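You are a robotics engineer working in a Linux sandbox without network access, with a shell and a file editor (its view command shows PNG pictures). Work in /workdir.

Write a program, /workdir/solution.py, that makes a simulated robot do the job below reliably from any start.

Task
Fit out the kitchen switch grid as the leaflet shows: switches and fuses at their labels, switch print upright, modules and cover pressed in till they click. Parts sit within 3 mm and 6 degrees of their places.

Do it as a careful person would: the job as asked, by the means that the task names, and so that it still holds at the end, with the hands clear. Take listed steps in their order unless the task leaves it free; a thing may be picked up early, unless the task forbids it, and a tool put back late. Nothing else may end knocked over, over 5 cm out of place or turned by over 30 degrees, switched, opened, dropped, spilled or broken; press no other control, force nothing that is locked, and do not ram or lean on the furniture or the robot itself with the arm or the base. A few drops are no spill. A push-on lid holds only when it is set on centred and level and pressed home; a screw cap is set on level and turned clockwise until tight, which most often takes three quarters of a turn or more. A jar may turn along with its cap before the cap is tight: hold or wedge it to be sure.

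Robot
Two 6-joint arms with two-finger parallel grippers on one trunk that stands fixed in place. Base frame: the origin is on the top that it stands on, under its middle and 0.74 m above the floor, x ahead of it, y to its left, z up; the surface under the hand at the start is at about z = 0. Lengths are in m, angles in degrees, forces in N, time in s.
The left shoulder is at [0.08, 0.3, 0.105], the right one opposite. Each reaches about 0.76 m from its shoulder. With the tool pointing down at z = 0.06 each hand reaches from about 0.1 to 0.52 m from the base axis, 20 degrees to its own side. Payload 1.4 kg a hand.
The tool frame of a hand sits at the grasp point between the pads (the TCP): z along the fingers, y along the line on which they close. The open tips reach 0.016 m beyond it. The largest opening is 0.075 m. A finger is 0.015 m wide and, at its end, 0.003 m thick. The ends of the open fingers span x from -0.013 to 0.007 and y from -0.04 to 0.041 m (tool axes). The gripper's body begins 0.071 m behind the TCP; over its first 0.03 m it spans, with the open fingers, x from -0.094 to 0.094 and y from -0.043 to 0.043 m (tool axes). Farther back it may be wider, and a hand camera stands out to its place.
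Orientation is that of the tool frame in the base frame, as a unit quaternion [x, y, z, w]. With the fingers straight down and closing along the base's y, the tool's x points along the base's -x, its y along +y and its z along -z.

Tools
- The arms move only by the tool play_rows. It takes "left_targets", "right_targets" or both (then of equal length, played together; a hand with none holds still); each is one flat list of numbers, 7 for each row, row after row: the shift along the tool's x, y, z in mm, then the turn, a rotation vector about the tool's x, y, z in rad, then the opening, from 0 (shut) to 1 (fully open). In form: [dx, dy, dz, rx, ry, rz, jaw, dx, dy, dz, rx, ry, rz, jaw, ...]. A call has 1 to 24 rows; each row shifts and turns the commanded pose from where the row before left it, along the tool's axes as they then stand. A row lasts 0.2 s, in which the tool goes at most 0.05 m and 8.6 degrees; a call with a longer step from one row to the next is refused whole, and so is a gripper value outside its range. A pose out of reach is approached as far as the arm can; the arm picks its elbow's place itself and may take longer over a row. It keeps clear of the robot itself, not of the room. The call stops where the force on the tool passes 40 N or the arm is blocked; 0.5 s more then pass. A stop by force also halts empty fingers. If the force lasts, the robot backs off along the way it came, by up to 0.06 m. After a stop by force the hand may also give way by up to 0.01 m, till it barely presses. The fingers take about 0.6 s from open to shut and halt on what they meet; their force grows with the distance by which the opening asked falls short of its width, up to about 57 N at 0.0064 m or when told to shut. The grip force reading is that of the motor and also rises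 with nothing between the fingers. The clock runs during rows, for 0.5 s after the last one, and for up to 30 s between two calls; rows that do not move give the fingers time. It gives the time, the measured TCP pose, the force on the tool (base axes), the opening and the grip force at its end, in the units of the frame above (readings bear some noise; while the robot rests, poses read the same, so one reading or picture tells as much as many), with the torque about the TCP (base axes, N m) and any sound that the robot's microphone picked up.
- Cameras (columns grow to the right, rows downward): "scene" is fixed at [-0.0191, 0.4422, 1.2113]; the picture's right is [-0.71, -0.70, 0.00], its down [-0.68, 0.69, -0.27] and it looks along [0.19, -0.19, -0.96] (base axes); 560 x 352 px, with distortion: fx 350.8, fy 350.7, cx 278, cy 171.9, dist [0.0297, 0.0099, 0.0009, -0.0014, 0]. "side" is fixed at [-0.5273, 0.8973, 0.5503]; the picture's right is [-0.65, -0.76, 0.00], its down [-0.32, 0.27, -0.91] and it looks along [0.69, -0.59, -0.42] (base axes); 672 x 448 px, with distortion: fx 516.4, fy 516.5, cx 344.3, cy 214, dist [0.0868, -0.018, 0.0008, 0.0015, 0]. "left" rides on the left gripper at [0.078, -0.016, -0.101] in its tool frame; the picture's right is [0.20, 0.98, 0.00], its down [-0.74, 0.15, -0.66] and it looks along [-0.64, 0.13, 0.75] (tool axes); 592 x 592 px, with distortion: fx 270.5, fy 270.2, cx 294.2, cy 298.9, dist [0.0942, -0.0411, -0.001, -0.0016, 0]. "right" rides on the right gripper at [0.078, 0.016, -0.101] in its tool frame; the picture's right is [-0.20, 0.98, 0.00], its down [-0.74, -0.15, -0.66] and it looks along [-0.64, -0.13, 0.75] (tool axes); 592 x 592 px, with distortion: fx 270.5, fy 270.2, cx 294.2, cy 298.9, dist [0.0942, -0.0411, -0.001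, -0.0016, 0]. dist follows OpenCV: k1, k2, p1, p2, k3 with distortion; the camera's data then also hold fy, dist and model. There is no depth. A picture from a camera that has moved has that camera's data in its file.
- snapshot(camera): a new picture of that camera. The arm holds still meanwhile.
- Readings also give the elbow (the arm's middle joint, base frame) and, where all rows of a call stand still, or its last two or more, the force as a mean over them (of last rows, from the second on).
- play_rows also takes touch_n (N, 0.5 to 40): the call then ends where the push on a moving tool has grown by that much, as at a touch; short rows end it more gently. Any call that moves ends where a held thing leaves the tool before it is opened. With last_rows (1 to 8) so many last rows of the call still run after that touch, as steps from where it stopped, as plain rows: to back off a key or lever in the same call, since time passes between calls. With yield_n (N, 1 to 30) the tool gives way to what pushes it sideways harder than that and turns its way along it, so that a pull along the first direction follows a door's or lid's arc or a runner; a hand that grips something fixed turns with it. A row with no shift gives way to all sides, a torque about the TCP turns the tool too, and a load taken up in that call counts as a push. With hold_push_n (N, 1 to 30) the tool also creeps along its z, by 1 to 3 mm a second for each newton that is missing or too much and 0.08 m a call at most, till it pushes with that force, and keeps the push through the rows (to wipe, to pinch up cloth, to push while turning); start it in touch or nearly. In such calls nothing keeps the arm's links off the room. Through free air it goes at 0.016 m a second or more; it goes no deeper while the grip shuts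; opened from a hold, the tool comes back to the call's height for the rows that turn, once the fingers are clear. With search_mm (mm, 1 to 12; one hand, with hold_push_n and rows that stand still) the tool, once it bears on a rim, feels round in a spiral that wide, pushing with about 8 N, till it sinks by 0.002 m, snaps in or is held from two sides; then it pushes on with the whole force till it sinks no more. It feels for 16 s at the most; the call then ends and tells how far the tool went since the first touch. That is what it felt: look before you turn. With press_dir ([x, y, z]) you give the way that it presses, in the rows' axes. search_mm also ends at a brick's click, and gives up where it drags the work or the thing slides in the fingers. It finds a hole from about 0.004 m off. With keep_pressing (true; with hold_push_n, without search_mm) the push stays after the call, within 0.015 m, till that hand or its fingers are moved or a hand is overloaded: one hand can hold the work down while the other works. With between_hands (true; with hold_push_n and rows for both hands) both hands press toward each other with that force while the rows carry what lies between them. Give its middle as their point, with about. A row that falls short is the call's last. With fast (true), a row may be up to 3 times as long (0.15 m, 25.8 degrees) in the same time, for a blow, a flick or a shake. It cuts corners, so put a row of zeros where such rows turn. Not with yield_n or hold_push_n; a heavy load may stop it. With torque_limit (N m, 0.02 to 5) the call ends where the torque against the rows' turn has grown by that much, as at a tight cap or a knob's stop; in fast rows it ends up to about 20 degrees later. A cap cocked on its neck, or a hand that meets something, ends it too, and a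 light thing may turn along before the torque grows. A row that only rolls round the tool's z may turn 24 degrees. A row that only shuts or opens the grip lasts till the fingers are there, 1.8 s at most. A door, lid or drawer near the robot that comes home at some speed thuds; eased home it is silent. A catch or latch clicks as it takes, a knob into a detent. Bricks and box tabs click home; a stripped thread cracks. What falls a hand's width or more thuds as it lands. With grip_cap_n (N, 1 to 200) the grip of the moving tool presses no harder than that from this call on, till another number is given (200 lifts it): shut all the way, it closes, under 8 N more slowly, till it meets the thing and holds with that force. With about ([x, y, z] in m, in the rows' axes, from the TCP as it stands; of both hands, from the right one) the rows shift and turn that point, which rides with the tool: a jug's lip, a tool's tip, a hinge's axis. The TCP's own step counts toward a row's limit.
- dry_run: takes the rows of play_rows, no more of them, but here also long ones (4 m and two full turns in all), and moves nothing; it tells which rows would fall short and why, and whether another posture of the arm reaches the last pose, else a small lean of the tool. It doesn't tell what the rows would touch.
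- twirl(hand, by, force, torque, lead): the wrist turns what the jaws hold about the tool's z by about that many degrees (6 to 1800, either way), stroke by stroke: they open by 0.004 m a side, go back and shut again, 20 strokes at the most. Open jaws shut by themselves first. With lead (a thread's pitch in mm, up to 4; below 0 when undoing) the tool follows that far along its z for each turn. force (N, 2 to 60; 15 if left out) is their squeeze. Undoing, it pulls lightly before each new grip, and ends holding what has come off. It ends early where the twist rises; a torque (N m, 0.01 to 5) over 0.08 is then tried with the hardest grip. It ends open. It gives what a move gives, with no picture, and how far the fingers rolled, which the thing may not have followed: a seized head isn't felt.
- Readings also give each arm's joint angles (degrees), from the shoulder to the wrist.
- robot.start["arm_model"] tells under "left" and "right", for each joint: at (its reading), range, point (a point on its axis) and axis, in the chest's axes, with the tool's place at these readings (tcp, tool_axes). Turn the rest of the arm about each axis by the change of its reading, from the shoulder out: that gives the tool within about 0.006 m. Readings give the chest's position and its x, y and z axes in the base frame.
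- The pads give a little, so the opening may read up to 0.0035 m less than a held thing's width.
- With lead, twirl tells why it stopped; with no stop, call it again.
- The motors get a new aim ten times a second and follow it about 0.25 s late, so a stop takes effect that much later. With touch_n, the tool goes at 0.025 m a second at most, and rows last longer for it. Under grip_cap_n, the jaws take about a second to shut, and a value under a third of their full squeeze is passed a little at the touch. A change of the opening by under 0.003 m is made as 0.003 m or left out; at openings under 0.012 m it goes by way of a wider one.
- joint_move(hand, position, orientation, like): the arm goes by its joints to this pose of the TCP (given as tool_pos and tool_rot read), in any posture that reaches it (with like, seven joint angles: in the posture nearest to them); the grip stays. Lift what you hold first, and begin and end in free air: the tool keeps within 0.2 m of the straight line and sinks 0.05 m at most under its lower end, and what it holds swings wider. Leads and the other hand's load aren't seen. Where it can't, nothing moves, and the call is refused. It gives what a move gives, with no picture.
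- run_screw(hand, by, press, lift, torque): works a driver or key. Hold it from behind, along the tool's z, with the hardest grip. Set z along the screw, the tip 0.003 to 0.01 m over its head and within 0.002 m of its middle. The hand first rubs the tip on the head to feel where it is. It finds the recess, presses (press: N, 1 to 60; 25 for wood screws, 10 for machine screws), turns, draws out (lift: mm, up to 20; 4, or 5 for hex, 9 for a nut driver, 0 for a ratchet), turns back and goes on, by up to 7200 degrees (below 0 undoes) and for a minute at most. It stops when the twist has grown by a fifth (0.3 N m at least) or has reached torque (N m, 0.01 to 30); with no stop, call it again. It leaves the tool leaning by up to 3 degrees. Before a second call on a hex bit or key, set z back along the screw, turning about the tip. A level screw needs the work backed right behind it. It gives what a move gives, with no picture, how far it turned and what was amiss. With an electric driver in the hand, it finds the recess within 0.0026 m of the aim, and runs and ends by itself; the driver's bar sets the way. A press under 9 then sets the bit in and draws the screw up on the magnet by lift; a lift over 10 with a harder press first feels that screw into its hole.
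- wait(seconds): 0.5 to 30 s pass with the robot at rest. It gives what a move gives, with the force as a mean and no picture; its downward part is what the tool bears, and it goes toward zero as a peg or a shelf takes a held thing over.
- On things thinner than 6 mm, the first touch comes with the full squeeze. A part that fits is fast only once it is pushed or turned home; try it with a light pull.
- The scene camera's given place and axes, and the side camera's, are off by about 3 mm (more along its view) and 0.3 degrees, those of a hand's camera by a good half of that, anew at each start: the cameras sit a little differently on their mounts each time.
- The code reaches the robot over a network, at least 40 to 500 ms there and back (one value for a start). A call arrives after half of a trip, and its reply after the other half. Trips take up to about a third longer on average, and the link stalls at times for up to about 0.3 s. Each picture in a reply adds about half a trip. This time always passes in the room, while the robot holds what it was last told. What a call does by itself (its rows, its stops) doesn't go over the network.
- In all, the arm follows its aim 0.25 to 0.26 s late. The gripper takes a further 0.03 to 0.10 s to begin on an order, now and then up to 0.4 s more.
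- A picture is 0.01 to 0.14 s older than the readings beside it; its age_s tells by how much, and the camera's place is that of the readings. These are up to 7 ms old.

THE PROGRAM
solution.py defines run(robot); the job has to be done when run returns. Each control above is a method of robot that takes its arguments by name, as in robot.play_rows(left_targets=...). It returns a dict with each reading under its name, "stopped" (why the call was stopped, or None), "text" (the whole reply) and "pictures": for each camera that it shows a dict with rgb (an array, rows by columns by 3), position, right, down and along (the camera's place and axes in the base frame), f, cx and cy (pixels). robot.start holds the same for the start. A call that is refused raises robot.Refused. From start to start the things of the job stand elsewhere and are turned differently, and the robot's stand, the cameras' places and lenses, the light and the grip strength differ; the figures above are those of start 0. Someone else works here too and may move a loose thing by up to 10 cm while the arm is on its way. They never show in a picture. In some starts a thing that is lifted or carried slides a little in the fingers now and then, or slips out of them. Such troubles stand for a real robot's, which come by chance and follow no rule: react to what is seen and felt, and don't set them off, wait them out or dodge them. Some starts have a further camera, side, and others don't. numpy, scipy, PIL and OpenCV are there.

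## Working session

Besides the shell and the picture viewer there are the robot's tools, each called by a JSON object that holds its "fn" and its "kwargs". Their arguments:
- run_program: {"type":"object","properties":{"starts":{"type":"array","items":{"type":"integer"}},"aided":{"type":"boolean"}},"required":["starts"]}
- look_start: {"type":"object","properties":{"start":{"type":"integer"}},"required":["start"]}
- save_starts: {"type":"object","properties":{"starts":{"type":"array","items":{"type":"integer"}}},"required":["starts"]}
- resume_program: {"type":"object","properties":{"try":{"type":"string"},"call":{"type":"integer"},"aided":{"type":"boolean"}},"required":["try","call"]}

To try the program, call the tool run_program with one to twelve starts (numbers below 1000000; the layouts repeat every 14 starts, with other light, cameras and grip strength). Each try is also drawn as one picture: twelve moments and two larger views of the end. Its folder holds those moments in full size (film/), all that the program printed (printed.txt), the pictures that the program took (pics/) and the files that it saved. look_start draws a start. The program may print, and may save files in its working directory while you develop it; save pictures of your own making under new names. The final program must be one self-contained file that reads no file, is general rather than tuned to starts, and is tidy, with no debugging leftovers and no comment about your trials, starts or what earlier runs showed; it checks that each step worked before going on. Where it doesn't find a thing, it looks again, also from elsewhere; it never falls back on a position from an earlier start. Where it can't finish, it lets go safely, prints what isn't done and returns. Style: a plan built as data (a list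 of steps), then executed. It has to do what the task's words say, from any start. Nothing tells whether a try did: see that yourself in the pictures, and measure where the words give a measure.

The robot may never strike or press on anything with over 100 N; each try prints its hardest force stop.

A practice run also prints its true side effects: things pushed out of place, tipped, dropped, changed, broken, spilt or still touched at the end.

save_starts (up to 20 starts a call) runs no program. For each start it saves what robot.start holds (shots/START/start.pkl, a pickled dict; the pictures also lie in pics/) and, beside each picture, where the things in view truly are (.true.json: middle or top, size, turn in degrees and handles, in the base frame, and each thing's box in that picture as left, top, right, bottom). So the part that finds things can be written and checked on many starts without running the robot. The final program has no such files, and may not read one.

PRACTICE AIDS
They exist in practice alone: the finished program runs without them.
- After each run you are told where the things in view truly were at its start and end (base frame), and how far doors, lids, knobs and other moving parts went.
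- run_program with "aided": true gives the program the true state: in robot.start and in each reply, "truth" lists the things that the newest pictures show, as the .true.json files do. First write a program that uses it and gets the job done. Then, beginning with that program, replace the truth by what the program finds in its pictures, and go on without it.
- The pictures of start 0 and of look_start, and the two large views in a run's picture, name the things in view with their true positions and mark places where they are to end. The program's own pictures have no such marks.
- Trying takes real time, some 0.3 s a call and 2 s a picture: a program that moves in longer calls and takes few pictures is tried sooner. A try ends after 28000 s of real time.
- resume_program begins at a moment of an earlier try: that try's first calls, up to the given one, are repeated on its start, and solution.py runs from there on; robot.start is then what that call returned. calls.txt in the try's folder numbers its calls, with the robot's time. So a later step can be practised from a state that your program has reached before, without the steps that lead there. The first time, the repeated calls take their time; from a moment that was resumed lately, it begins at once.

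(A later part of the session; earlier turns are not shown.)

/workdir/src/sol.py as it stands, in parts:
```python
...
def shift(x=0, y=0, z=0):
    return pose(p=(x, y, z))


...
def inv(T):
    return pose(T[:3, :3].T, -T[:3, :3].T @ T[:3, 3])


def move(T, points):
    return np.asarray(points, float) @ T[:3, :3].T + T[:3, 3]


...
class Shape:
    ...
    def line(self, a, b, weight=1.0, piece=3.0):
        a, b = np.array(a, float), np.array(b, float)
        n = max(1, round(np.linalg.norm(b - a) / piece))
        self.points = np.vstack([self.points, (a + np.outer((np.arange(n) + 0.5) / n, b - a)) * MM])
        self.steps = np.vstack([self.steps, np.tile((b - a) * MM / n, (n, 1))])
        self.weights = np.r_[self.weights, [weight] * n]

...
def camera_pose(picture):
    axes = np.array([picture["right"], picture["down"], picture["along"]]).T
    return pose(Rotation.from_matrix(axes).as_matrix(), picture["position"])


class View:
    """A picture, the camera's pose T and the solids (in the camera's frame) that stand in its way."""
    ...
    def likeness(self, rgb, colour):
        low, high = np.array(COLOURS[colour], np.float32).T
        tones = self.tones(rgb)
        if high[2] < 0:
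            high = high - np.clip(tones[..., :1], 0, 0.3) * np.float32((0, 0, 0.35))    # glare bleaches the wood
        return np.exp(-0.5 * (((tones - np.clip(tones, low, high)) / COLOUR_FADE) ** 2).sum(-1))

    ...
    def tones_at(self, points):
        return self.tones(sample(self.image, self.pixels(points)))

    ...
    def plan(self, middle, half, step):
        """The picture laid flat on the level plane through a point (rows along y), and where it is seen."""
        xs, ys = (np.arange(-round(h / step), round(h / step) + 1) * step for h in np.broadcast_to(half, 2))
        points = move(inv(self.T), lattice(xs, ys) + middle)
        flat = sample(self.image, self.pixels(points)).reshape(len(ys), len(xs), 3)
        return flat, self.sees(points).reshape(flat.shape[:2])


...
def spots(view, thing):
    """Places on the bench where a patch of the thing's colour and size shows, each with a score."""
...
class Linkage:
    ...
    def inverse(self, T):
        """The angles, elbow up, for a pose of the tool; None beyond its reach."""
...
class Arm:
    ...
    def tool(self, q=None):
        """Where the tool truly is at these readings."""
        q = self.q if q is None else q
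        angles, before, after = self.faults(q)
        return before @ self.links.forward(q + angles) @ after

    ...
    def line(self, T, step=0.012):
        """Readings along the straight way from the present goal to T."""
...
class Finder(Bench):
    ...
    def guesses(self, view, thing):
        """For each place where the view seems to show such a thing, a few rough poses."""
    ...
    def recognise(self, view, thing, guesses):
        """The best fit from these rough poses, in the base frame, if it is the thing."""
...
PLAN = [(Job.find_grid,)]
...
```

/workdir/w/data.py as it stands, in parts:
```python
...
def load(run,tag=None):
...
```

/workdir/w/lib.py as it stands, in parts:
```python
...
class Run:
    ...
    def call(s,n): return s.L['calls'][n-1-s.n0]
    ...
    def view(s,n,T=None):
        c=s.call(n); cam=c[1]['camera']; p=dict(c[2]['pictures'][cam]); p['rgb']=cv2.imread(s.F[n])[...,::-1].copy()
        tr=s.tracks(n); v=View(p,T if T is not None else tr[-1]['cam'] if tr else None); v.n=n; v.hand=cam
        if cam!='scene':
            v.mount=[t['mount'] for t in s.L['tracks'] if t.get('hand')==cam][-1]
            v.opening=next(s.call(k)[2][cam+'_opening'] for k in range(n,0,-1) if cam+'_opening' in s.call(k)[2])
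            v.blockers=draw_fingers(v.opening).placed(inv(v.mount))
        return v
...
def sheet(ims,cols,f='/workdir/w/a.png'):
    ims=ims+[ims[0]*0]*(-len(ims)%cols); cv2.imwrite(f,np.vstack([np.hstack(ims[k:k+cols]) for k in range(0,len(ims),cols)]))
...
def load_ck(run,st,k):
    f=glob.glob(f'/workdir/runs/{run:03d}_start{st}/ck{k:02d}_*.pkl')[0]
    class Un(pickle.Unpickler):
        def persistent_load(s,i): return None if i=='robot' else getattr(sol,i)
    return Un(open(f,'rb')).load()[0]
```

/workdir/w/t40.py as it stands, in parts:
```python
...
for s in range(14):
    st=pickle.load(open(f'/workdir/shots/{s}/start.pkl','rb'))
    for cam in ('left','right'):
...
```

View /workdir/w/a.png

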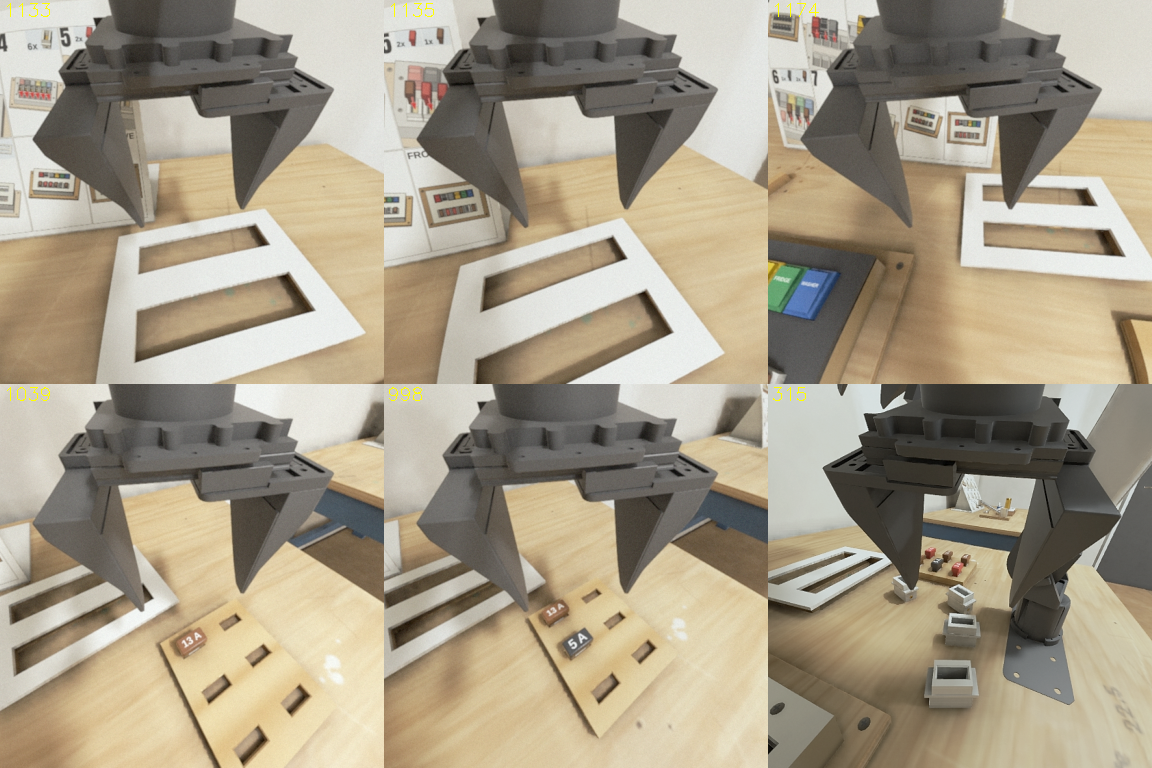

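```bash
cd /workdir/w && cat > t51.py <<'E'
from lib import *
sol.log=print
job=load_ck(20,17,21)
R=Run(20,17); thing=PLAN[21][1]; ims=[]
arm=job.arms[1]
for n in (1133,1135):
    v=R.view(n); c=R.call(n)[2]['pictures']['right']
    q=arm.links.inverse(camera_pose(c)@inv(arm.camera_as_read)); v.T=arm.tool(q)@arm.camera; v.place=np.array([.43,-.28,.02])
    print(v.wood,[(round(float(s),2),p) for s,p in spots(v,thing)])
    W=shift(.436,-.283,.016)
    print(v.tones_at(move(inv(v.T)@W,np.array([[0,0,.005]]))))
    for g in job.guesses(v,thing): print(len(g), job.recognise(v,thing,g))
    ims.append(np.uint8(v.likeness(v.image,'white')*255)[::-1,::-1])
cv2.imwrite('a.png',np.hstack(ims)[::2,::2])
E
python t51.py
```

```text
[4.88 0.19 0.29] [(0.21, array([ 0.44, -0.35,  0.02]))]
[[ 0.58 -0.2  -0.27]]
3 None
[4.9 0.2 0.3] [(0.21, array([ 0.44, -0.35,  0.02]))]
[[ 0.54 -0.22 -0.28]]
3 None
```

View /workdir/w/a.png

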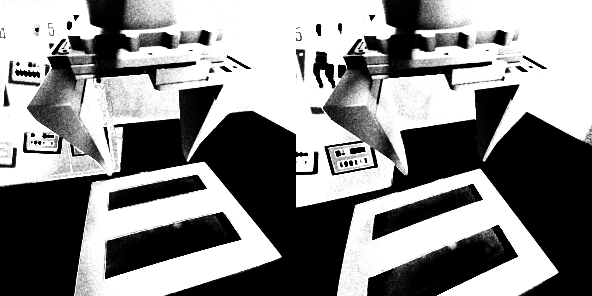

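```bash
cd /workdir/w && python - <<'E'
from lib import *
for st,a,b in ((20,58,70),(26,262,274)):
    R=Run(20,st)
    for n in range(a,b):
        c=R.call(n); h='right' if st==20 else 'left'
        if c[0]=='snapshot': print(n,'snap',c[1])
        elif isinstance(c[2],dict) and h+'_tool_pos' in c[2]: print(n,c[0],len(c[1].get(h+'_targets',[]))//7,c[2]['t'],np.array(c[2][h+'_tool_pos'])*1000,c[2][h+'_opening'],c[2].get('heard'),(c[2]['stopped'] or '')[:60])
        else: print(n,c[0])
R=Run(20,20); print(R.call(64)[2]['text'][:900])
E
cd ..; sed -n '/=== step 8 /,/=== step 10/p' runs/020_start26/log.txt | grep -v genuine | head -30 | cut -c1-200
```

```text
58 play_rows 3 96.8 [121.8 -94.8  62.8] 0.0431 None 
59 play_rows 3 98.0 [121.2 -93.5  46.1] 0.0431 None 
60 play_rows 1 98.9 [121.7 -93.4  44. ] 0.0431 None 
61 play_rows 1 100.4 [121.7 -93.4  43.9] 0.0332 None 
62 snap {'camera': 'right'}
63 play_rows 4 102.2 [122.2 -93.7  76.4] 0.0332 None 
64 play_rows 19 103.7 [123.2 -94.4 126. ] 0.0 None stopped in row 4 (right hand): the held thing left the tool;
65 play_rows 1 104.6 [123.  -94.2 125.9] 0.0099 None 
66 play_rows 4 106.1 [123.9 -95.7 158.6] 0.0099 None 
67 play_rows 6 108.0 [ 163.1 -102.9  128. ] 0.0744 None 
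68 joint_move 0 108.8 [ 162.2 -102.6  128.4] 0.0744 None 
69 snap {'camera': 'right'}
262 play_rows 3 449.4 [208.   66.5  64.7] 0.043 None 
263 play_rows 3 450.8 [209.   66.   46.9] 0.043 None 
264 play_rows 1 451.8 [208.9  66.4  44.2] 0.043 None 
265 play_rows 1 453.1 [209.3  66.5  44.2] 0.0331 None 
266 snap {'camera': 'left'}
267 play_rows 4 455.3 [210.3  67.1  75.1] 0.0331 None 
268 play_rows 21 457.2 [214.2  70.1 129.5] 0.0 None stopped in row 6 (left hand): the held thing left the tool; 
269 play_rows 1 458.2 [213.8  69.7 129.3] 0.0101 None 
270 play_rows 4 459.8 [214.9  69.6 161.3] 0.0101 None 
271 play_rows 8 462.3 [212.9  64.  126.2] 0.0749 None 
272 joint_move 0 463.3 [213.3  64.4 126.3] 0.0749 None 
273 snap {'camera': 'left'}
t: 103.7
left_tool_pos: [0.422, 0.3935, 0.2977]
left_tool_rot: [-0.108, 0.86, 0.063, 0.495]
left_contact_force: [0.3, -0.1, 0.8]
left_wrist_torque: [-0.03, 0.04, 0.0]
left_opening: 0.075
left_finger_force: 0.0
left_joint angles: [-14.5, -14.3, 0.0, 95.8, 38.6, 89.9, -0.1]
left_elbow: [0.0159, 0.2891, 0.361]
right_tool_pos: [0.1232, -0.0944, 0.126]
right_tool_rot: [-0.505, 0.863, 0.003, -0.003]
right_contact_force: [-1.3, -2.1, -1.1]
right_wrist_torque: [0.02, -0.03, 0.02]
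right_opening: 0.0
right_finger_force: 43.9
right_joint angles: [70.5, -3.1, 0.0, 107.4, 75.7, 89.5, 9.8]
right_elbow: [0.0621, -0.295, 0.3689]
right joints allow a turn about the tool's z of: [110.0, -140.0]
chest position: [0.0003, 0.0001, 0.1051]
chest axes: [[1.0, 0.0, 0.0], [0.0, 1.0, 0.0], [0.0, 0.0, 1.0]]
stopped in row 4 (right hand): the held thing left the tool; the commanded pose is now the measured one
[257] === step 8 t 436.8 real 476
[259]   measure part 259 0.54 [-0.22 -0.21  0.28  0.05 -0.11  0.05] ('at', array([205.97,  63.53,   2.41]), np.float64(-82.7))
[259] fuse module [0.21 0.06 0.  ] -82.6831 ('left', np.float64(3.9670547723247296e-05), 0)
[261]   measure part 261 0.52 [ 0.47  0.71 -0.18  0.05 -0.22 -0.23] ('at', array([206.55,  63.36,   2.15]), np.float64(-82.9))
[261] pick 0.0023 0.1434
[265] opening 0.0331 [-0.4 -2.4  3.5] [ 0.21  0.   -0.1  -0.   -0.06 -0.  ]
[266] gauge 0.52 [-0.68 -0.01  0.81 -0.13 -0.21  0.01] 0.0331
[268] STOPPED stopped in row 6 (left hand): the held thing left the tool; the commanded pose is now the measured one
[268] TROUBLE stopped in row 6 (left hand): the held thing left the tool; the commanded pose is now the measured one
[275]   measure part 275 0.52 [-0.25  0.01  0.18  0.01 -0.14 -0.02] ('at', array([124.82,  46.92,   1.65]), np.float64(-87.6))
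[276] fuse module [0.12 0.05 0.  ] -87.6381 ('left', np.float64(11.255967949621962), 30)
[278]   measure part 278 0.54 [ 2.31  0.36 -0.23 -0.01 -0.3  -0.11] ('at', array([125.07,  45.41,   1.2 ]), np.float64(-87.7))
[278] pick 0.0041 0.3445
[282] opening 0.0331 [-0.3  0.6  1.9] [ 0.19  0.   -0.56  0.    0.09  0.  ]
[283] gauge 0.51 [-1.2  -0.06  0.19 -0.02 -0.19  0.15] 0.0331
[287] drift 0.7211
[287]   measure grid 287 0.46 [-1.31  0.3  -0.18  0.15 -0.02  0.1 ] 
[287] miss [-1.1  -0.96 18.22 -0.32  0.13  0.39]
[291] drift 0.7211
[291]   measure grid 291 0.48 [-0.41  0.01 -0.01  0.16  0.03  0.03] 
[291] miss [ 0.35  0.63 -0.28  0.44 -0.02  0.1 ]
[293] drift 0.7211
[293]   measure grid 293 0.48 [-0.19 -0.13 -0.08  0.1   0.02  0.03] 
[293] miss [ 0.01  0.42 -0.16  0.33 -0.03  0.08]
[294]     [ 0.1  -1.44 10.83 -0.62 -0.01  0.07] [ 0.8 -0.5  3.7] 7
[295]     [ 0.4  -1.14  5.15 -0.45 -0.1   0.05] [-0.5 -1.3  8.4] 7
[296]     press 10 [231.48 334.11  69.84] [-1.6 -0.5 17.2] 0
[297]     press 15 [231.01 334.08  68.59] [ 1.  -1.7 19.7] 0
[298]     press 20 [230.67 333.88  66.69] [-0.7 -1.2 22.3] 0
[299]     press 25 [228.93 333.77  64.66] [ 0.1 -0.1 25.7] 0
```

View /workdir/runs/020_start26/film.png

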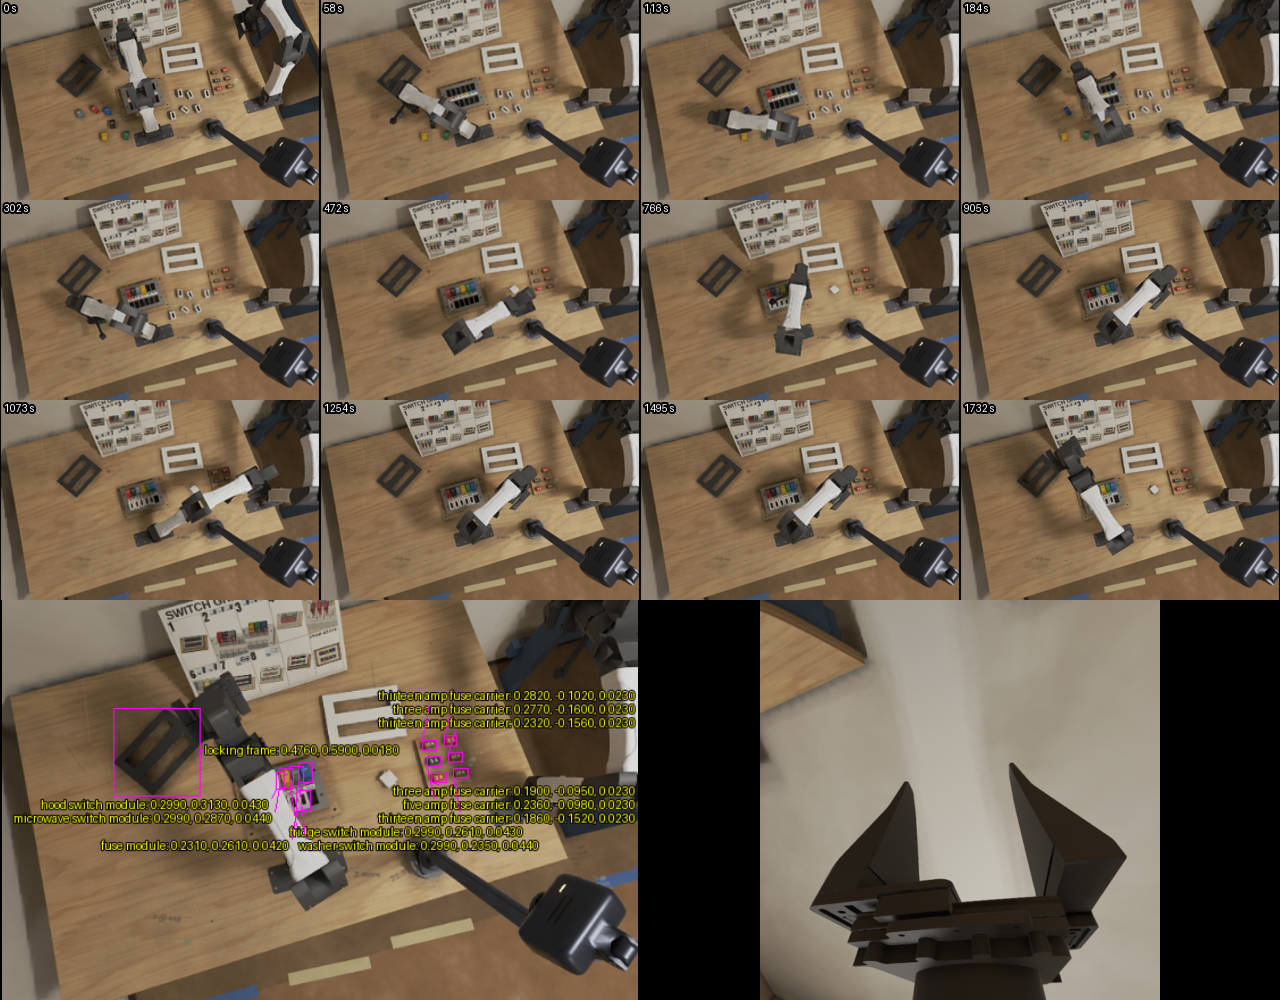

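```bash
cd /workdir/w && python - <<'E'
from lib import *
ims=[]
for st,ns in ((20,(69,)),(26,(273,))):
    R=Run(20,st)
    print([(n,R.call(n)[1]['camera']) for n in sorted(R.F) if ns[0]-1<n<ns[0]+14])
    for n in ns: ims.append(cv2.imread(R.F[n])[::-1,::-1])
cv2.imwrite('a.png',np.hstack(ims))
R=Run(20,20)
for n in range(273,281):
    c=R.call(n); h='left'
    if isinstance(c[2],dict) and h+'_tool_pos' in c[2]: print(n,c[0],[k for k in c[1]],len(c[1].get(h+'_targets',[]))//7,np.array(c[2][h+'_tool_pos'])*1000,c[2]['left_joint angles'],np.array(c[2]['right_tool_pos'])*1000,c[2]['left_contact_force'],(c[2]['stopped'] or '')[:60])
E
```

```text
[(69, 'right'), (70, 'scene'), (72, 'right'), (74, 'right'), (76, 'right'), (79, 'right'), (81, 'right')]
[(273, 'left'), (275, 'left'), (278, 'left'), (283, 'left')]
273 play_rows ['right_targets'] 0 [422.6 397.8 296.8] [-14.9, -14.1, 0.0, 95.8, 38.4, 90.3, 0.0] [168.4 -78.5 127.5] [0.4, 0.4, 0.7] 
275 play_rows ['right_targets'] 0 [422.6 397.8 296.8] [-15.0, -14.1, 0.0, 95.9, 38.3, 90.3, 0.0] [ 421.5 -302.8  250.3] [0.2, -0.7, 0.8] 
276 play_rows ['right_targets'] 0 [422.5 397.9 296.7] [-15.0, -14.1, 0.0, 95.9, 38.3, 90.3, 0.0] [ 422.  -393.8  297. ] [0.6, -0.7, -0.1] 
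277 play_rows ['left_targets'] 11 [446.4 520.2 173.4] [-29.8, 18.8, 0.0, 74.7, 54.1, 89.8, 0.4] [ 422.1 -393.5  296.9] [2.4, 0.0, 1.8] stopped in row 9 (left hand): the force on the tool passed i
278 play_rows ['left_targets'] 1 [446.5 520.1 173.3] [-29.8, 18.8, 0.0, 74.7, 54.1, 89.8, 0.5] [ 422.1 -393.6  296.9] [1.4, -0.2, 0.8] 
279 play_rows ['left_targets'] 4 [448.3 519.9 204.6] [-29.7, 20.7, 0.0, 64.9, 61.5, 89.6, 0.5] [ 422.1 -393.5  296.9] [-3.0, -2.1, -1.4] 
```

View /workdir/w/a.png

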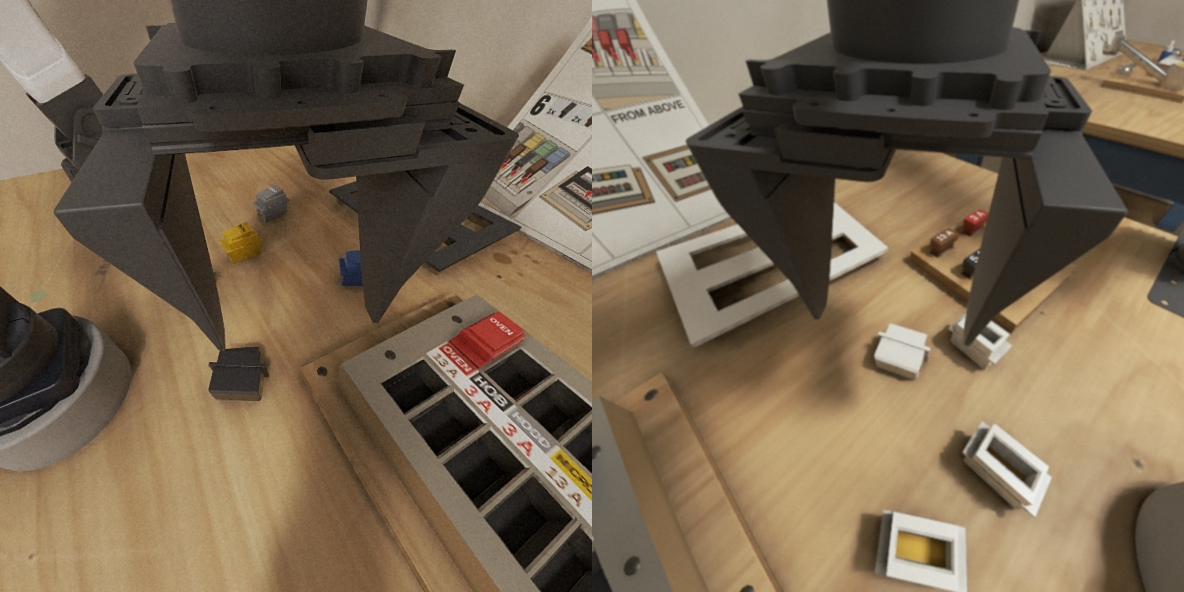

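View /workdir/runs/020_start20/film.png

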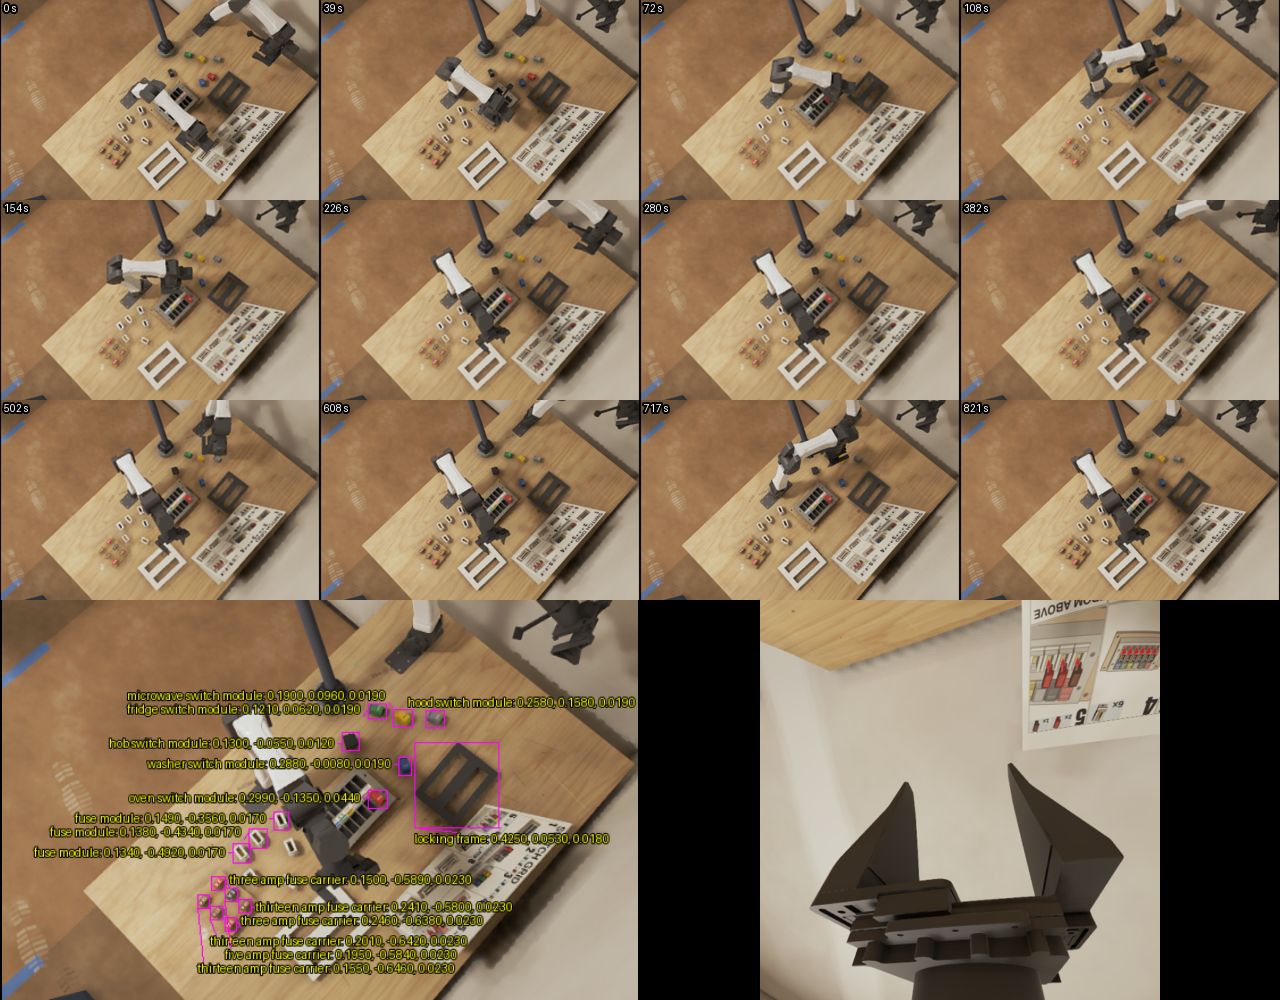

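```bash
cd /workdir/w && python - <<'E'
from lib import *
R=Run(20,20); print(R.call(277)[2]['text'][-700:])
ims=[]
for s in range(14):
    st=pickle.load(open(f'/workdir/shots/{s}/start.pkl','rb')); v=View(st['pictures']['scene'])
    flat,seen=v.plan(np.array([0.3,0,0]),(0.55,1.05),0.005); im=np.uint8(np.clip(flat*seen[...,None],0,255))[...,::-1].transpose(1,0,2)[::-1,::-1].copy()
    for y in (-.8,-.6,-.4,0,.4,.6,.8): cv2.line(im,(int(210-y/.005),0),(int(210-y/.005),6),(0,255,0),1)
    for x in (0,.5): cv2.line(im,(0,int(110-(x-.3)/.005)),(8,int(110-(x-.3)/.005)),(0,255,0),1)
    cv2.putText(im,str(s),(3,16),0,.6,(0,255,255),1); ims.append(im)
sheet(ims,3,'/workdir/w/b.png')
E
```

```text
0.151, 0.352, 0.355]
right_tool_pos: [0.4221, -0.3935, 0.2969]
right_tool_rot: [0.111, 0.859, -0.066, 0.495]
right_contact_force: [0.3, -0.3, 0.8]
right_wrist_torque: [0.01, -0.01, 0.01]
right_opening: 0.0744
right_finger_force: 0.0
right_joint angles: [-14.1, -14.3, 0.0, 96.0, 38.4, 90.8, 0.1]
right_elbow: [0.0158, -0.2891, 0.3609]
left joints allow a turn about the tool's z of: [120.0, -120.0]
chest position: [0.0003, 0.0001, 0.1051]
chest axes: [[1.0, 0.0, 0.0], [0.0, 1.0, 0.0], [0.0, 0.0, 1.0]]
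stops so far: 1, the hardest at 40 N
stopped in row 9 (left hand): the force on the tool passed its limit at 40 N (the readings are from after the stop); the commanded pose is now the measured one
```

View /workdir/w/b.png

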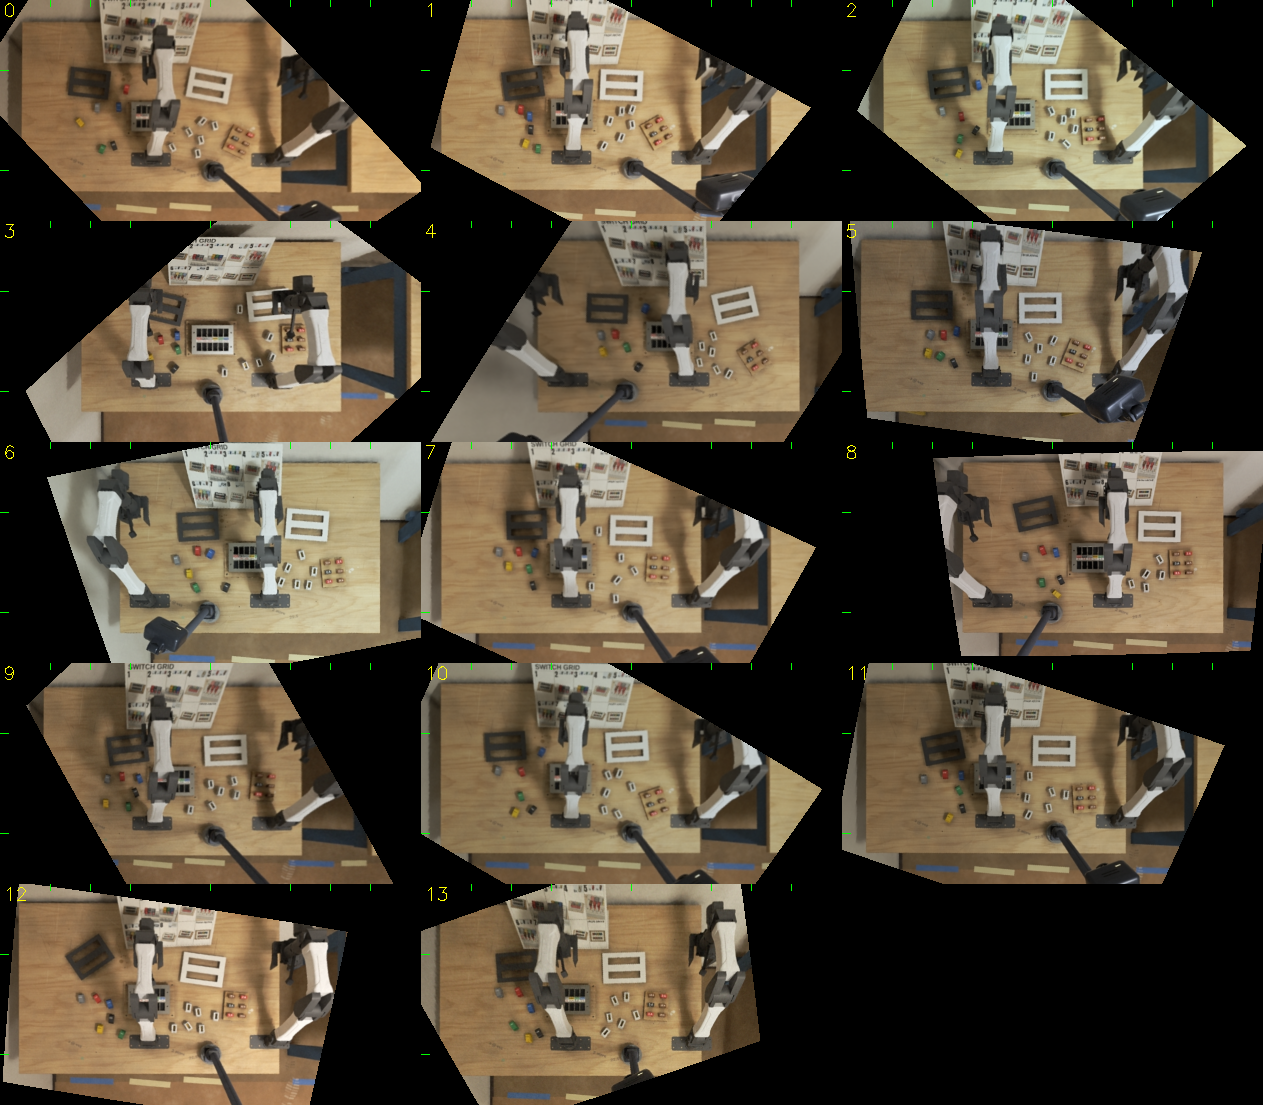

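```bash
cd /workdir && sed -n '/=== step 16 /,/=== step 17/p' runs/020_start17/log.txt | grep -v "genuine\|measure grid" | head -42 | cut -c1-150; echo ...;  sed -n '/=== step 16 /,/=== step 17/p' runs/020_start17/log.txt | grep -v "genuine\|measure grid" | tail -32 | cut -c1-150
```

```text
[785] === step 16 t 1362.1 real 1444
[788]   measure part 788 0.43 [ 0.3  -0.17  0.    0.05  0.1   0.22] ('at', array([ 219.25, -443.3 ,    0.14]), np.float64(-178.4))
[788] 13 A fuse carrier [ 0.22 -0.44  0.  ] -178.3957 ('right', np.float64(2.986525631243353e-05), 0)
[790]   measure part 790 0.36 [-2.79 -2.35  0.34  0.05 -0.    1.01] ('at', array([ 221.76, -441.02,    0.43]), np.float64(-177.4))
[790] pick 0.0026 0.7595
[796] opening 0.03 [0.8 0.5 0.1] [-0.38 -0.    0.29 -0.    0.04  0.  ]
[797] gauge 0.38 [-0.05 -0.23  0.22  0.09 -0.02  0.12] 0.03
[800] drift 0.2
[800] miss [ 1.43  1.   18.38 -0.03  0.42 -0.17]
[809] drift 0.2828
[809] miss [ 0.12  1.34 -0.2   0.15 -0.08 -0.09]
[811] drift 0.2
[811] miss [-0.43 -0.44 -0.51 -0.1   0.01  0.11]
[812]     [ 0.33 -0.69 10.75 -0.11  0.    0.09] [0.6 1.2 1.5] 5
[813]     [-0.4  -1.42 10.33  0.22  0.56  0.28] [0.5 0.  7.7] 5
[814]     press 10 [230.91 -19.28  87.08] [-0.3 -1.3 15.6] 0
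[815]     [-0.1  -1.34 10.29  0.34  0.62  0.19] [0.5 0.4 6. ] 0
[817] drift 0.2
[817] miss [-2.1  -0.04  8.06  0.4   0.76  0.4 ]
[824] drift 0.2828
[824] miss [ 0.58 -0.35 -0.47 -0.02 -0.11  0.01]
[825]     [-0.61  0.06 10.78  0.11  0.35  0.  ] [0.4 2.4 2.5] 5
[826]     [-0.62  0.08 10.23  0.37  0.8   0.01] [1.2 2.4 9.2] 5
[827]     press 10 [232.27 -19.93  87.03] [ 0.2  0.5 16.9] 0
[828]     [-0.32 -0.16 10.32  0.33  0.74 -0.07] [-0.3  0.2  5.9] 0
[830] drift 0.2828
[830] miss [ 0.72  1.52  6.52  0.39  0.95 -0.22]
[838] drift 0.2828
[838] miss [ 0.13  0.7   1.05  0.18  0.19 -0.  ]
[846] drift 0.2828
[846] miss [-0.03 -0.54 -0.43 -0.14  0.02  0.12]
[847]     [ 0.56  0.25 10.82  0.11 -0.09 -0.14] [ 0.5 -0.5  0.4] 5
[848]     [ 0.3   0.29 10.48  0.3   0.24 -0.34] [1.2 2.6 8.3] 5
[849]     press 10 [232.15 -18.62  87.11] [ 0.3  1.3 17.1] 0
[850]     [ 0.52  0.28 10.63  0.45  0.44 -0.34] [0.9 2.6 9.4] 0
[852] drift 0.2
[852] miss [-0.87 -0.63  4.52  0.4   0.4  -0.3 ]
[859] drift 0.2828
[859] miss [ 0.14  0.27 -0.68 -0.05 -0.05 -0.14]
[860]     [ 0.68  0.06 11.06  0.01  0.1  -0.16] [1.2 3.1 4.2] 5
[861]     [ 0.77  0.02 10.49  0.34  0.67 -0.14] [1.6 2.4 9. ] 5
[862]     press 10 [233.24 -20.37  87.07] [ 0.5  1.7 17.8] 0
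...
[945]     press 10 [232.7  -14.41  74.23] [-0.6  1.5 16.2] 0
[946]     [-1.39 -0.43  5.69  0.02  0.59  0.08] [-2.4 -2.6  2.9] 0
[948] drift 0.2
[948] miss [-0.55  1.6   2.   -0.17  0.26  0.01]
[951] drift 0.2
[951] miss [ 0.07  0.53  0.92  0.17  0.   -0.02]
[952]     [-0.72  0.48  9.46  0.35  0.34  0.1 ] [0.9 0.5 1. ] 5
[953]     [-1.12  0.73  5.48  0.4   0.43  0.09] [2.2 1.8 6.3] 5
[954]     press 10 [231.15 -14.25  74.48] [ 0.5 -0.9 15. ] 0
[955]     [-1.33  0.22  5.49  0.56  0.66  0.19] [ 0.8 -0.2  5.4] 0
[956] TROUBLE the 13 A fuse carrier does not go in
[959] gauge 0.56 [ 0.2   0.01 -0.39  0.03 -0.09 -0.05] 0.03
[959] relay 0.0071 right 0 0.03 [ 0.32 -0.2   0.  ] 135.0
[962] drift 0.2
[965] set down [-2.64  1.43 -0.41 -0.01  0.11 -0.31] [0.5 0.1 5.3]
[971]   measure part 971 0.44 [ 0.03  0.06 -0.1  -0.02  0.01  0.13] ('at', array([ 319.49, -204.59,   -0.18]), np.float64(134.3))
[971] 13 A fuse carrier [ 0.32 -0.2  -0.  ] 134.2906 ('right', np.float64(2.2266070661913773e-05), 0)
[973]   measure part 973 0.55 [ 0.12 -0.34  0.23  0.   -0.01 -0.57] ('at', array([ 319.64, -204.29,    0.02]), np.float64(133.7))
[973] pick 0.0004 0.7159
[977] opening 0.03 [0.3 0.1 2.8] [ 0.29 -0.    0.01  0.    0.07  0.  ]
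[978] gauge 0.61 [-0.3  -0.13 -0.62  0.07  0.12  0.01] 0.03
[981] drift 0.0
[981] miss [-0.89 -0.02 17.66  0.24 -0.2   0.  ]
[988] drift 0.0
[988] miss [-0.58 -0.17 -0.21 -0.11  0.16 -0.11]
[989]     [ 0.16  0.3  11.25 -0.08 -0.33 -0.1 ] [-0.6 -0.2 -0.1] 5
[990]     [ 0.09  0.16  1.36  0.08 -0.05 -0.13] [-0.2 -0.9  0.4] 5
[991]     press 10 [232.29 -18.17  75.15] [-0.2 -0.2 12. ] 0
[992]     [-0.06  0.25 -0.52  0.08 -0.04 -0.21] [0.5 0.9 0. ] 0
[995] seated 0.61 [ 0.03  0.03  0.62 -0.19 -0.34  0.05]
[995] errors [ 0.11  1.21 -0.47 -2.33 -1.15  2.74  0.   -0.02  0.08  0.49  0.19  0.   -8.14 -1.88  0.42 -0.01 -1.06  0.   -0.24  0.35 -1.41 -0.02  0.2
[995] === step 17 t 1664.2 real 1829
```

```bash
cd /workdir && sed -n '/=== step 12 /,/=== step 13/p' runs/020_start17/log.txt | grep -v "measure grid" | awk '!/genuine/ || $8>0.35' | head -50 | cut -c1-170
```

```text
[574] === step 12 t 930.5 real 982
[576]   genuine 529 fuse module white [ 0.41 -0.14] [ 0.49  0.95 -0.02 -0.09  1.  ]
[576]   genuine 529 fuse module white [ 0.37 -0.2 ] [ 0.24  0.56  0.19 -0.12  0.  ]
[576]   genuine 529 fuse module white [ 0.43 -0.3 ] [ 0.22  0.36  0.23 -0.11  0.  ]
[576]   genuine 529 fuse module white [ 0.47 -0.19] [ 0.29  0.53  0.11 -0.1   0.  ]
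[576]   genuine 84 fuse module white [ 0.36 -0.21] [ 0.26  0.32 -0.44 -0.    0.  ]
[576]   genuine 84 fuse module white [ 0.37 -0.27] [ 0.27  0.29 -0.47  0.03  0.  ]
[576]   genuine 84 fuse module white [ 0.43 -0.25] [ 0.23  0.03 -0.45 -0.01  0.  ]
[576]   genuine 36 fuse module white [ 0.41 -0.14] [ 0.64  0.95  0.27 -0.15  1.  ]
[576]   genuine 36 fuse module white [ 0.37 -0.21] [ 0.21  0.53  0.51 -0.17  0.  ]
[576]   genuine 36 fuse module white [ 0.37 -0.26] [ 0.26  0.59  0.46 -0.14  0.  ]
[576]   genuine 34 fuse module white [ 0.42 -0.14] [ 0.51  0.57  0.04 -0.13  1.  ]
[576]   genuine 34 fuse module white [ 0.47 -0.19] [ 0.23  0.17 -0.06 -0.1   0.  ]
[576]   genuine 31 fuse module white [ 0.52 -0.06] [ 0.21  0.24  0.49 -0.19  0.  ]
[576]   genuine 29 fuse module white [ 0.36 -0.2 ] [ 0.2   0.48 -0.1   0.    0.  ]
[576]   genuine 27 fuse module white [ 0.41 -0.14] [ 0.34  0.73  0.08 -0.13  1.  ]
[576]   genuine 27 fuse module white [ 0.36 -0.21] [ 0.25  0.41 -0.13  0.01  0.  ]
[576]   genuine 25 fuse module white [ 0.41 -0.14] [ 0.56  0.79  0.31 -0.16  1.  ]
[576]   genuine 16 fuse module white [ 0.41 -0.14] [ 0.45  0.79  0.48 -0.19  1.  ]
[576]   genuine 16 fuse module white [ 0.36 -0.21] [ 0.26  0.42  0.48 -0.17  0.  ]
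[576]   genuine 14 fuse module white [ 0.37 -0.19] [ 0.21  0.29 -0.18  0.07  0.  ]
[576]   genuine 7 fuse module white [ 0.41 -0.14] [ 0.31  0.62  0.35 -0.16  1.  ]
[576]   genuine 7 fuse module white [ 0.42 -0.14] [ 0.48  0.85  0.36 -0.16  1.  ]
[576]   genuine 7 fuse module white [ 0.47 -0.19] [ 0.2   0.35  0.29 -0.15  0.  ]
[576]   genuine 5 fuse module white [ 0.41 -0.14] [ 0.3   0.57  0.28 -0.14  1.  ]
[576]   genuine 5 fuse module white [ 0.42 -0.14] [ 0.48  0.88  0.3  -0.14  1.  ]
[579]   genuine 579 fuse module white [ 0.37 -0.33] [ 0.24  0.29 -0.84  0.    0.  ]
[579]   genuine 579 fuse module white [ 0.36 -0.24] [ 0.22  0.45 -0.95  0.    0.  ]
[579]   genuine 579 fuse module white [ 0.36 -0.26] [ 0.22  0.4  -0.63 -0.01  0.  ]
[579]   genuine 579 fuse module white [ 0.49 -0.24] [ 0.2   0.23 -0.23  0.01  0.  ]
[579]   genuine 579 fuse module white [ 0.49 -0.28] [ 0.24  0.05 -0.23  0.04  0.  ]
[579]   genuine 579 fuse module white [ 0.42 -0.24] [ 0.22  0.37 -0.86 -0.02  0.  ]
[579]   genuine 579 fuse module white [ 0.43 -0.31] [ 0.22  0.33 -0.85 -0.03  0.  ]
[581]   genuine 581 fuse module white [ 0.4  -0.14] [ 0.23  0.56  0.27 -0.18  0.  ]
[581]   genuine 581 fuse module white [ 0.37 -0.31] [ 0.23  0.13 -0.36 -0.02  0.  ]
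[583]   genuine 583 fuse module white [ 0.36 -0.29] [ 0.26  0.22 -0.71  0.04  0.  ]
[583]   genuine 583 fuse module white [ 0.36 -0.24] [ 0.21  0.21 -1.17  0.08  0.  ]
[585]   genuine 585 fuse module white [ 0.49 -0.37] [ 0.21  0.51  0.18 -0.19  0.  ]
[585]   genuine 585 fuse module white [ 0.49 -0.26] [ 0.25  0.24 -0.49 -0.01  0.  ]
[585]   genuine 585 fuse module white [ 0.43 -0.29] [ 0.24  0.42  0.13 -0.19  0.  ]
[597]   genuine 597 fuse module white [ 0.41 -0.14] [ 0.51  0.51  0.26 -0.16  1.  ]
[597]   genuine 597 fuse module white [ 0.36 -0.2 ] [ 0.25  0.46 -0.27 -0.03  0.  ]
[597]   genuine 597 fuse module white [ 0.37 -0.3 ] [ 0.23  0.42 -1.28  0.07  0.  ]
[597]   genuine 597 fuse module white [ 0.49 -0.23] [ 0.21  0.14  0.17 -0.05  0.  ]
[597]   genuine 597 fuse module white [ 0.47 -0.19] [ 0.27  0.08  0.17 -0.14  0.  ]
[599]   genuine 599 fuse module white [ 0.41 -0.14] [ 0.58  0.95  0.02 -0.12  1.  ]
[599]   genuine 599 fuse module white [ 0.36 -0.2 ] [ 0.2   0.44 -0.52  0.02  0.  ]
[599]   genuine 599 fuse module white [ 0.38 -0.34] [ 0.23  0.59  0.29 -0.14  0.  ]
[599]   genuine 599 fuse module white [ 0.49 -0.28] [ 0.22  0.37 -0.06  0.    0.  ]
[599]   measure part 599 0.6 [ 0.21  0.84 -0.67  0.07 -0.31  0.2 ] ('at', array([ 414.54, -137.53,   -1.35]), np.float64(-89.6))
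```

```bash
cd /workdir && sed -n '/=== step 16 /,/=== step 17/p' runs/020_start17/log.txt | grep -v "genuine\|measure grid\|drift" | sed -n '38,62p' | cut -c1-150; python w/ov.py 20:17 790,797,811,817,882,951,959,988 4 2.6 235,150,355,290
```

```text
[876]     press 10 [230.09 -20.22  86.96] [-0.3 -0.3 17.2] 0
[877]     [ 1.   -1.38 10.52  0.27  0.44 -0.1 ] [-1.2 -0.5  7.1] 0
[878] TROUBLE the 13 A fuse carrier does not go in
[881] gauge 0.55 [ 4.01  0.04 -7.87 -0.03  2.49  0.15] 0.03
[883] miss [-0.78 -1.75 17.87 -0.2  -0.06  0.18]
[889] miss [ 0.61 -0.01 -0.48  0.02 -0.08 -0.03]
[894] miss [ 0.23  0.1  -0.5   0.08 -0.01 -0.05]
[895]     [-0.68  0.59  9.96  0.27  0.4  -0.22] [-0.2 -0.1  0.7] 5
[896]     [-0.98  0.86  5.58  0.33  0.49 -0.21] [0.7 1.6 5.5] 5
[897]     press 10 [232.65 -14.66  74.57] [ 0.4  0.9 14.1] 0
[898]     [-0.86  0.61  5.97  0.4   0.64 -0.2 ] [-0.6 -1.1  1.2] 0
[900] miss [-0.85 -0.38  2.35 -0.01  0.15 -0.26]
[908] miss [ 0.43  1.95 -0.95  0.03 -0.02 -0.14]
[916] miss [ 0.35 -0.02  0.54  0.06  0.01 -0.11]
[917]     [-1.69  0.72 10.29  0.22  0.61 -0.09] [0.4 1.1 1.4] 5
[918]     [-1.9   0.83  5.33  0.28  0.78 -0.09] [0.3 2.  4. ] 5
[919]     press 10 [232.69 -14.85  74.64] [ 1.   1.6 13.9] 0
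[920]     [-1.86  0.75  5.41  0.27  0.79 -0.09] [-0.7 -1.8  3. ] 0
[922] miss [ 1.36 -0.54  2.58 -0.14  0.28 -0.11]
[929] miss [-0.19  0.23 -0.13 -0.03 -0.1   0.  ]
[930]     [ 0.04 -0.55  9.62  0.1   0.01  0.07] [0.4 0.3 0.8] 5
[931]     [-0.17 -0.23  5.36  0.15  0.04  0.07] [0.4 2.6 6.1] 5
[932]     press 10 [231.6  -13.67  74.53] [-0.1  1.8 15.3] 0
[933]     [-0.   -0.64  5.32  0.19  0.01  0.03] [-0.1 -0.4  4.5] 0
[935] miss [-1.93 -0.54  1.58  0.3  -0.1   0.04]Traceback (most recent call last):
  File "/workdir/w/ov.py", line 9, in <module>
    f=F[n]; im=cv2.imread(f); im=(255*(im/255)**.8).astype(np.uint8); im=cv2.resize(im,None,fx=sc,fy=sc,interpolation=cv2.INTER_CUBIC)
      ~^^^
KeyError: 882
```

```bash
cd /workdir && python w/ov.py 20:17 788,790,797,811,881,951,959,978 4 2.6 235,150,355,300
```

```text
(no output)
```

View /workdir/w/a.png

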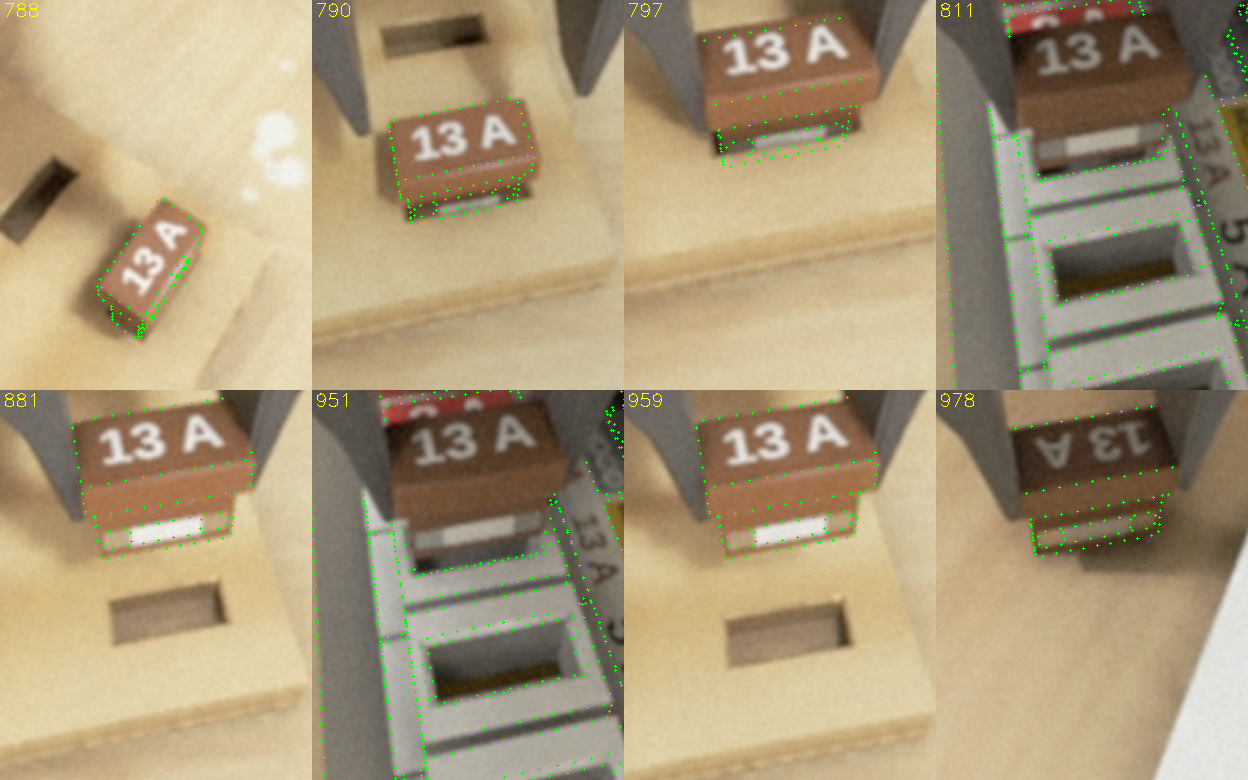

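```bash
cd /workdir && sed -n '/=== step 12 /,/=== step 13/p' runs/020_start17/log.txt | grep -v "measure grid\|genuine" | head -14 | cut -c1-170; python w/ov.py 20:17 579,581,583,599,604,608 3 1.0 100,60,500,420
```

```text
[574] === step 12 t 930.5 real 982
[599]   measure part 599 0.6 [ 0.21  0.84 -0.67  0.07 -0.31  0.2 ] ('at', array([ 414.54, -137.53,   -1.35]), np.float64(-89.6))
[599] fuse module [ 0.41 -0.14 -0.  ] -89.6437 ('right', np.float64(0.8853725312442686), 0)
[604]   measure part 604 0.07 [-16.24  -1.97   2.32   0.05   0.06   0.2 ] 
[604] TROUBLE the fuse module is no longer where it was
[653] TROUBLE the fuse module is not to be seen
[658]   measure part 658 0.48 [-0.07 -0.5   0.32  0.1  -0.04  0.15] ('at', array([ 480.51, -111.15,    0.96]), np.float64(-86.4))
[658] fuse module [ 0.48 -0.11  0.  ] -86.439 ('right', np.float64(2.4762901724828055), -10)
[660]   measure part 660 0.54 [-0.7  -0.66  0.73 -0.01 -0.19  0.39] ('at', array([ 479.87, -110.54,    1.47]), np.float64(-86.1))
[660] pick 0.0068 0.9965
[668] opening 0.033 [-1.2 -0.8  0.1] [ 0.6  -0.   -0.61 -0.    0.06 -0.  ]
[669] gauge 0.5 [-0.88 -0.03  0.16 -0.14 -0.35 -0.16] 0.033
[674] drift 0.4472
[674] miss [ 1.99 -0.79 18.06 -0.05 -0.51  0.17]
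```

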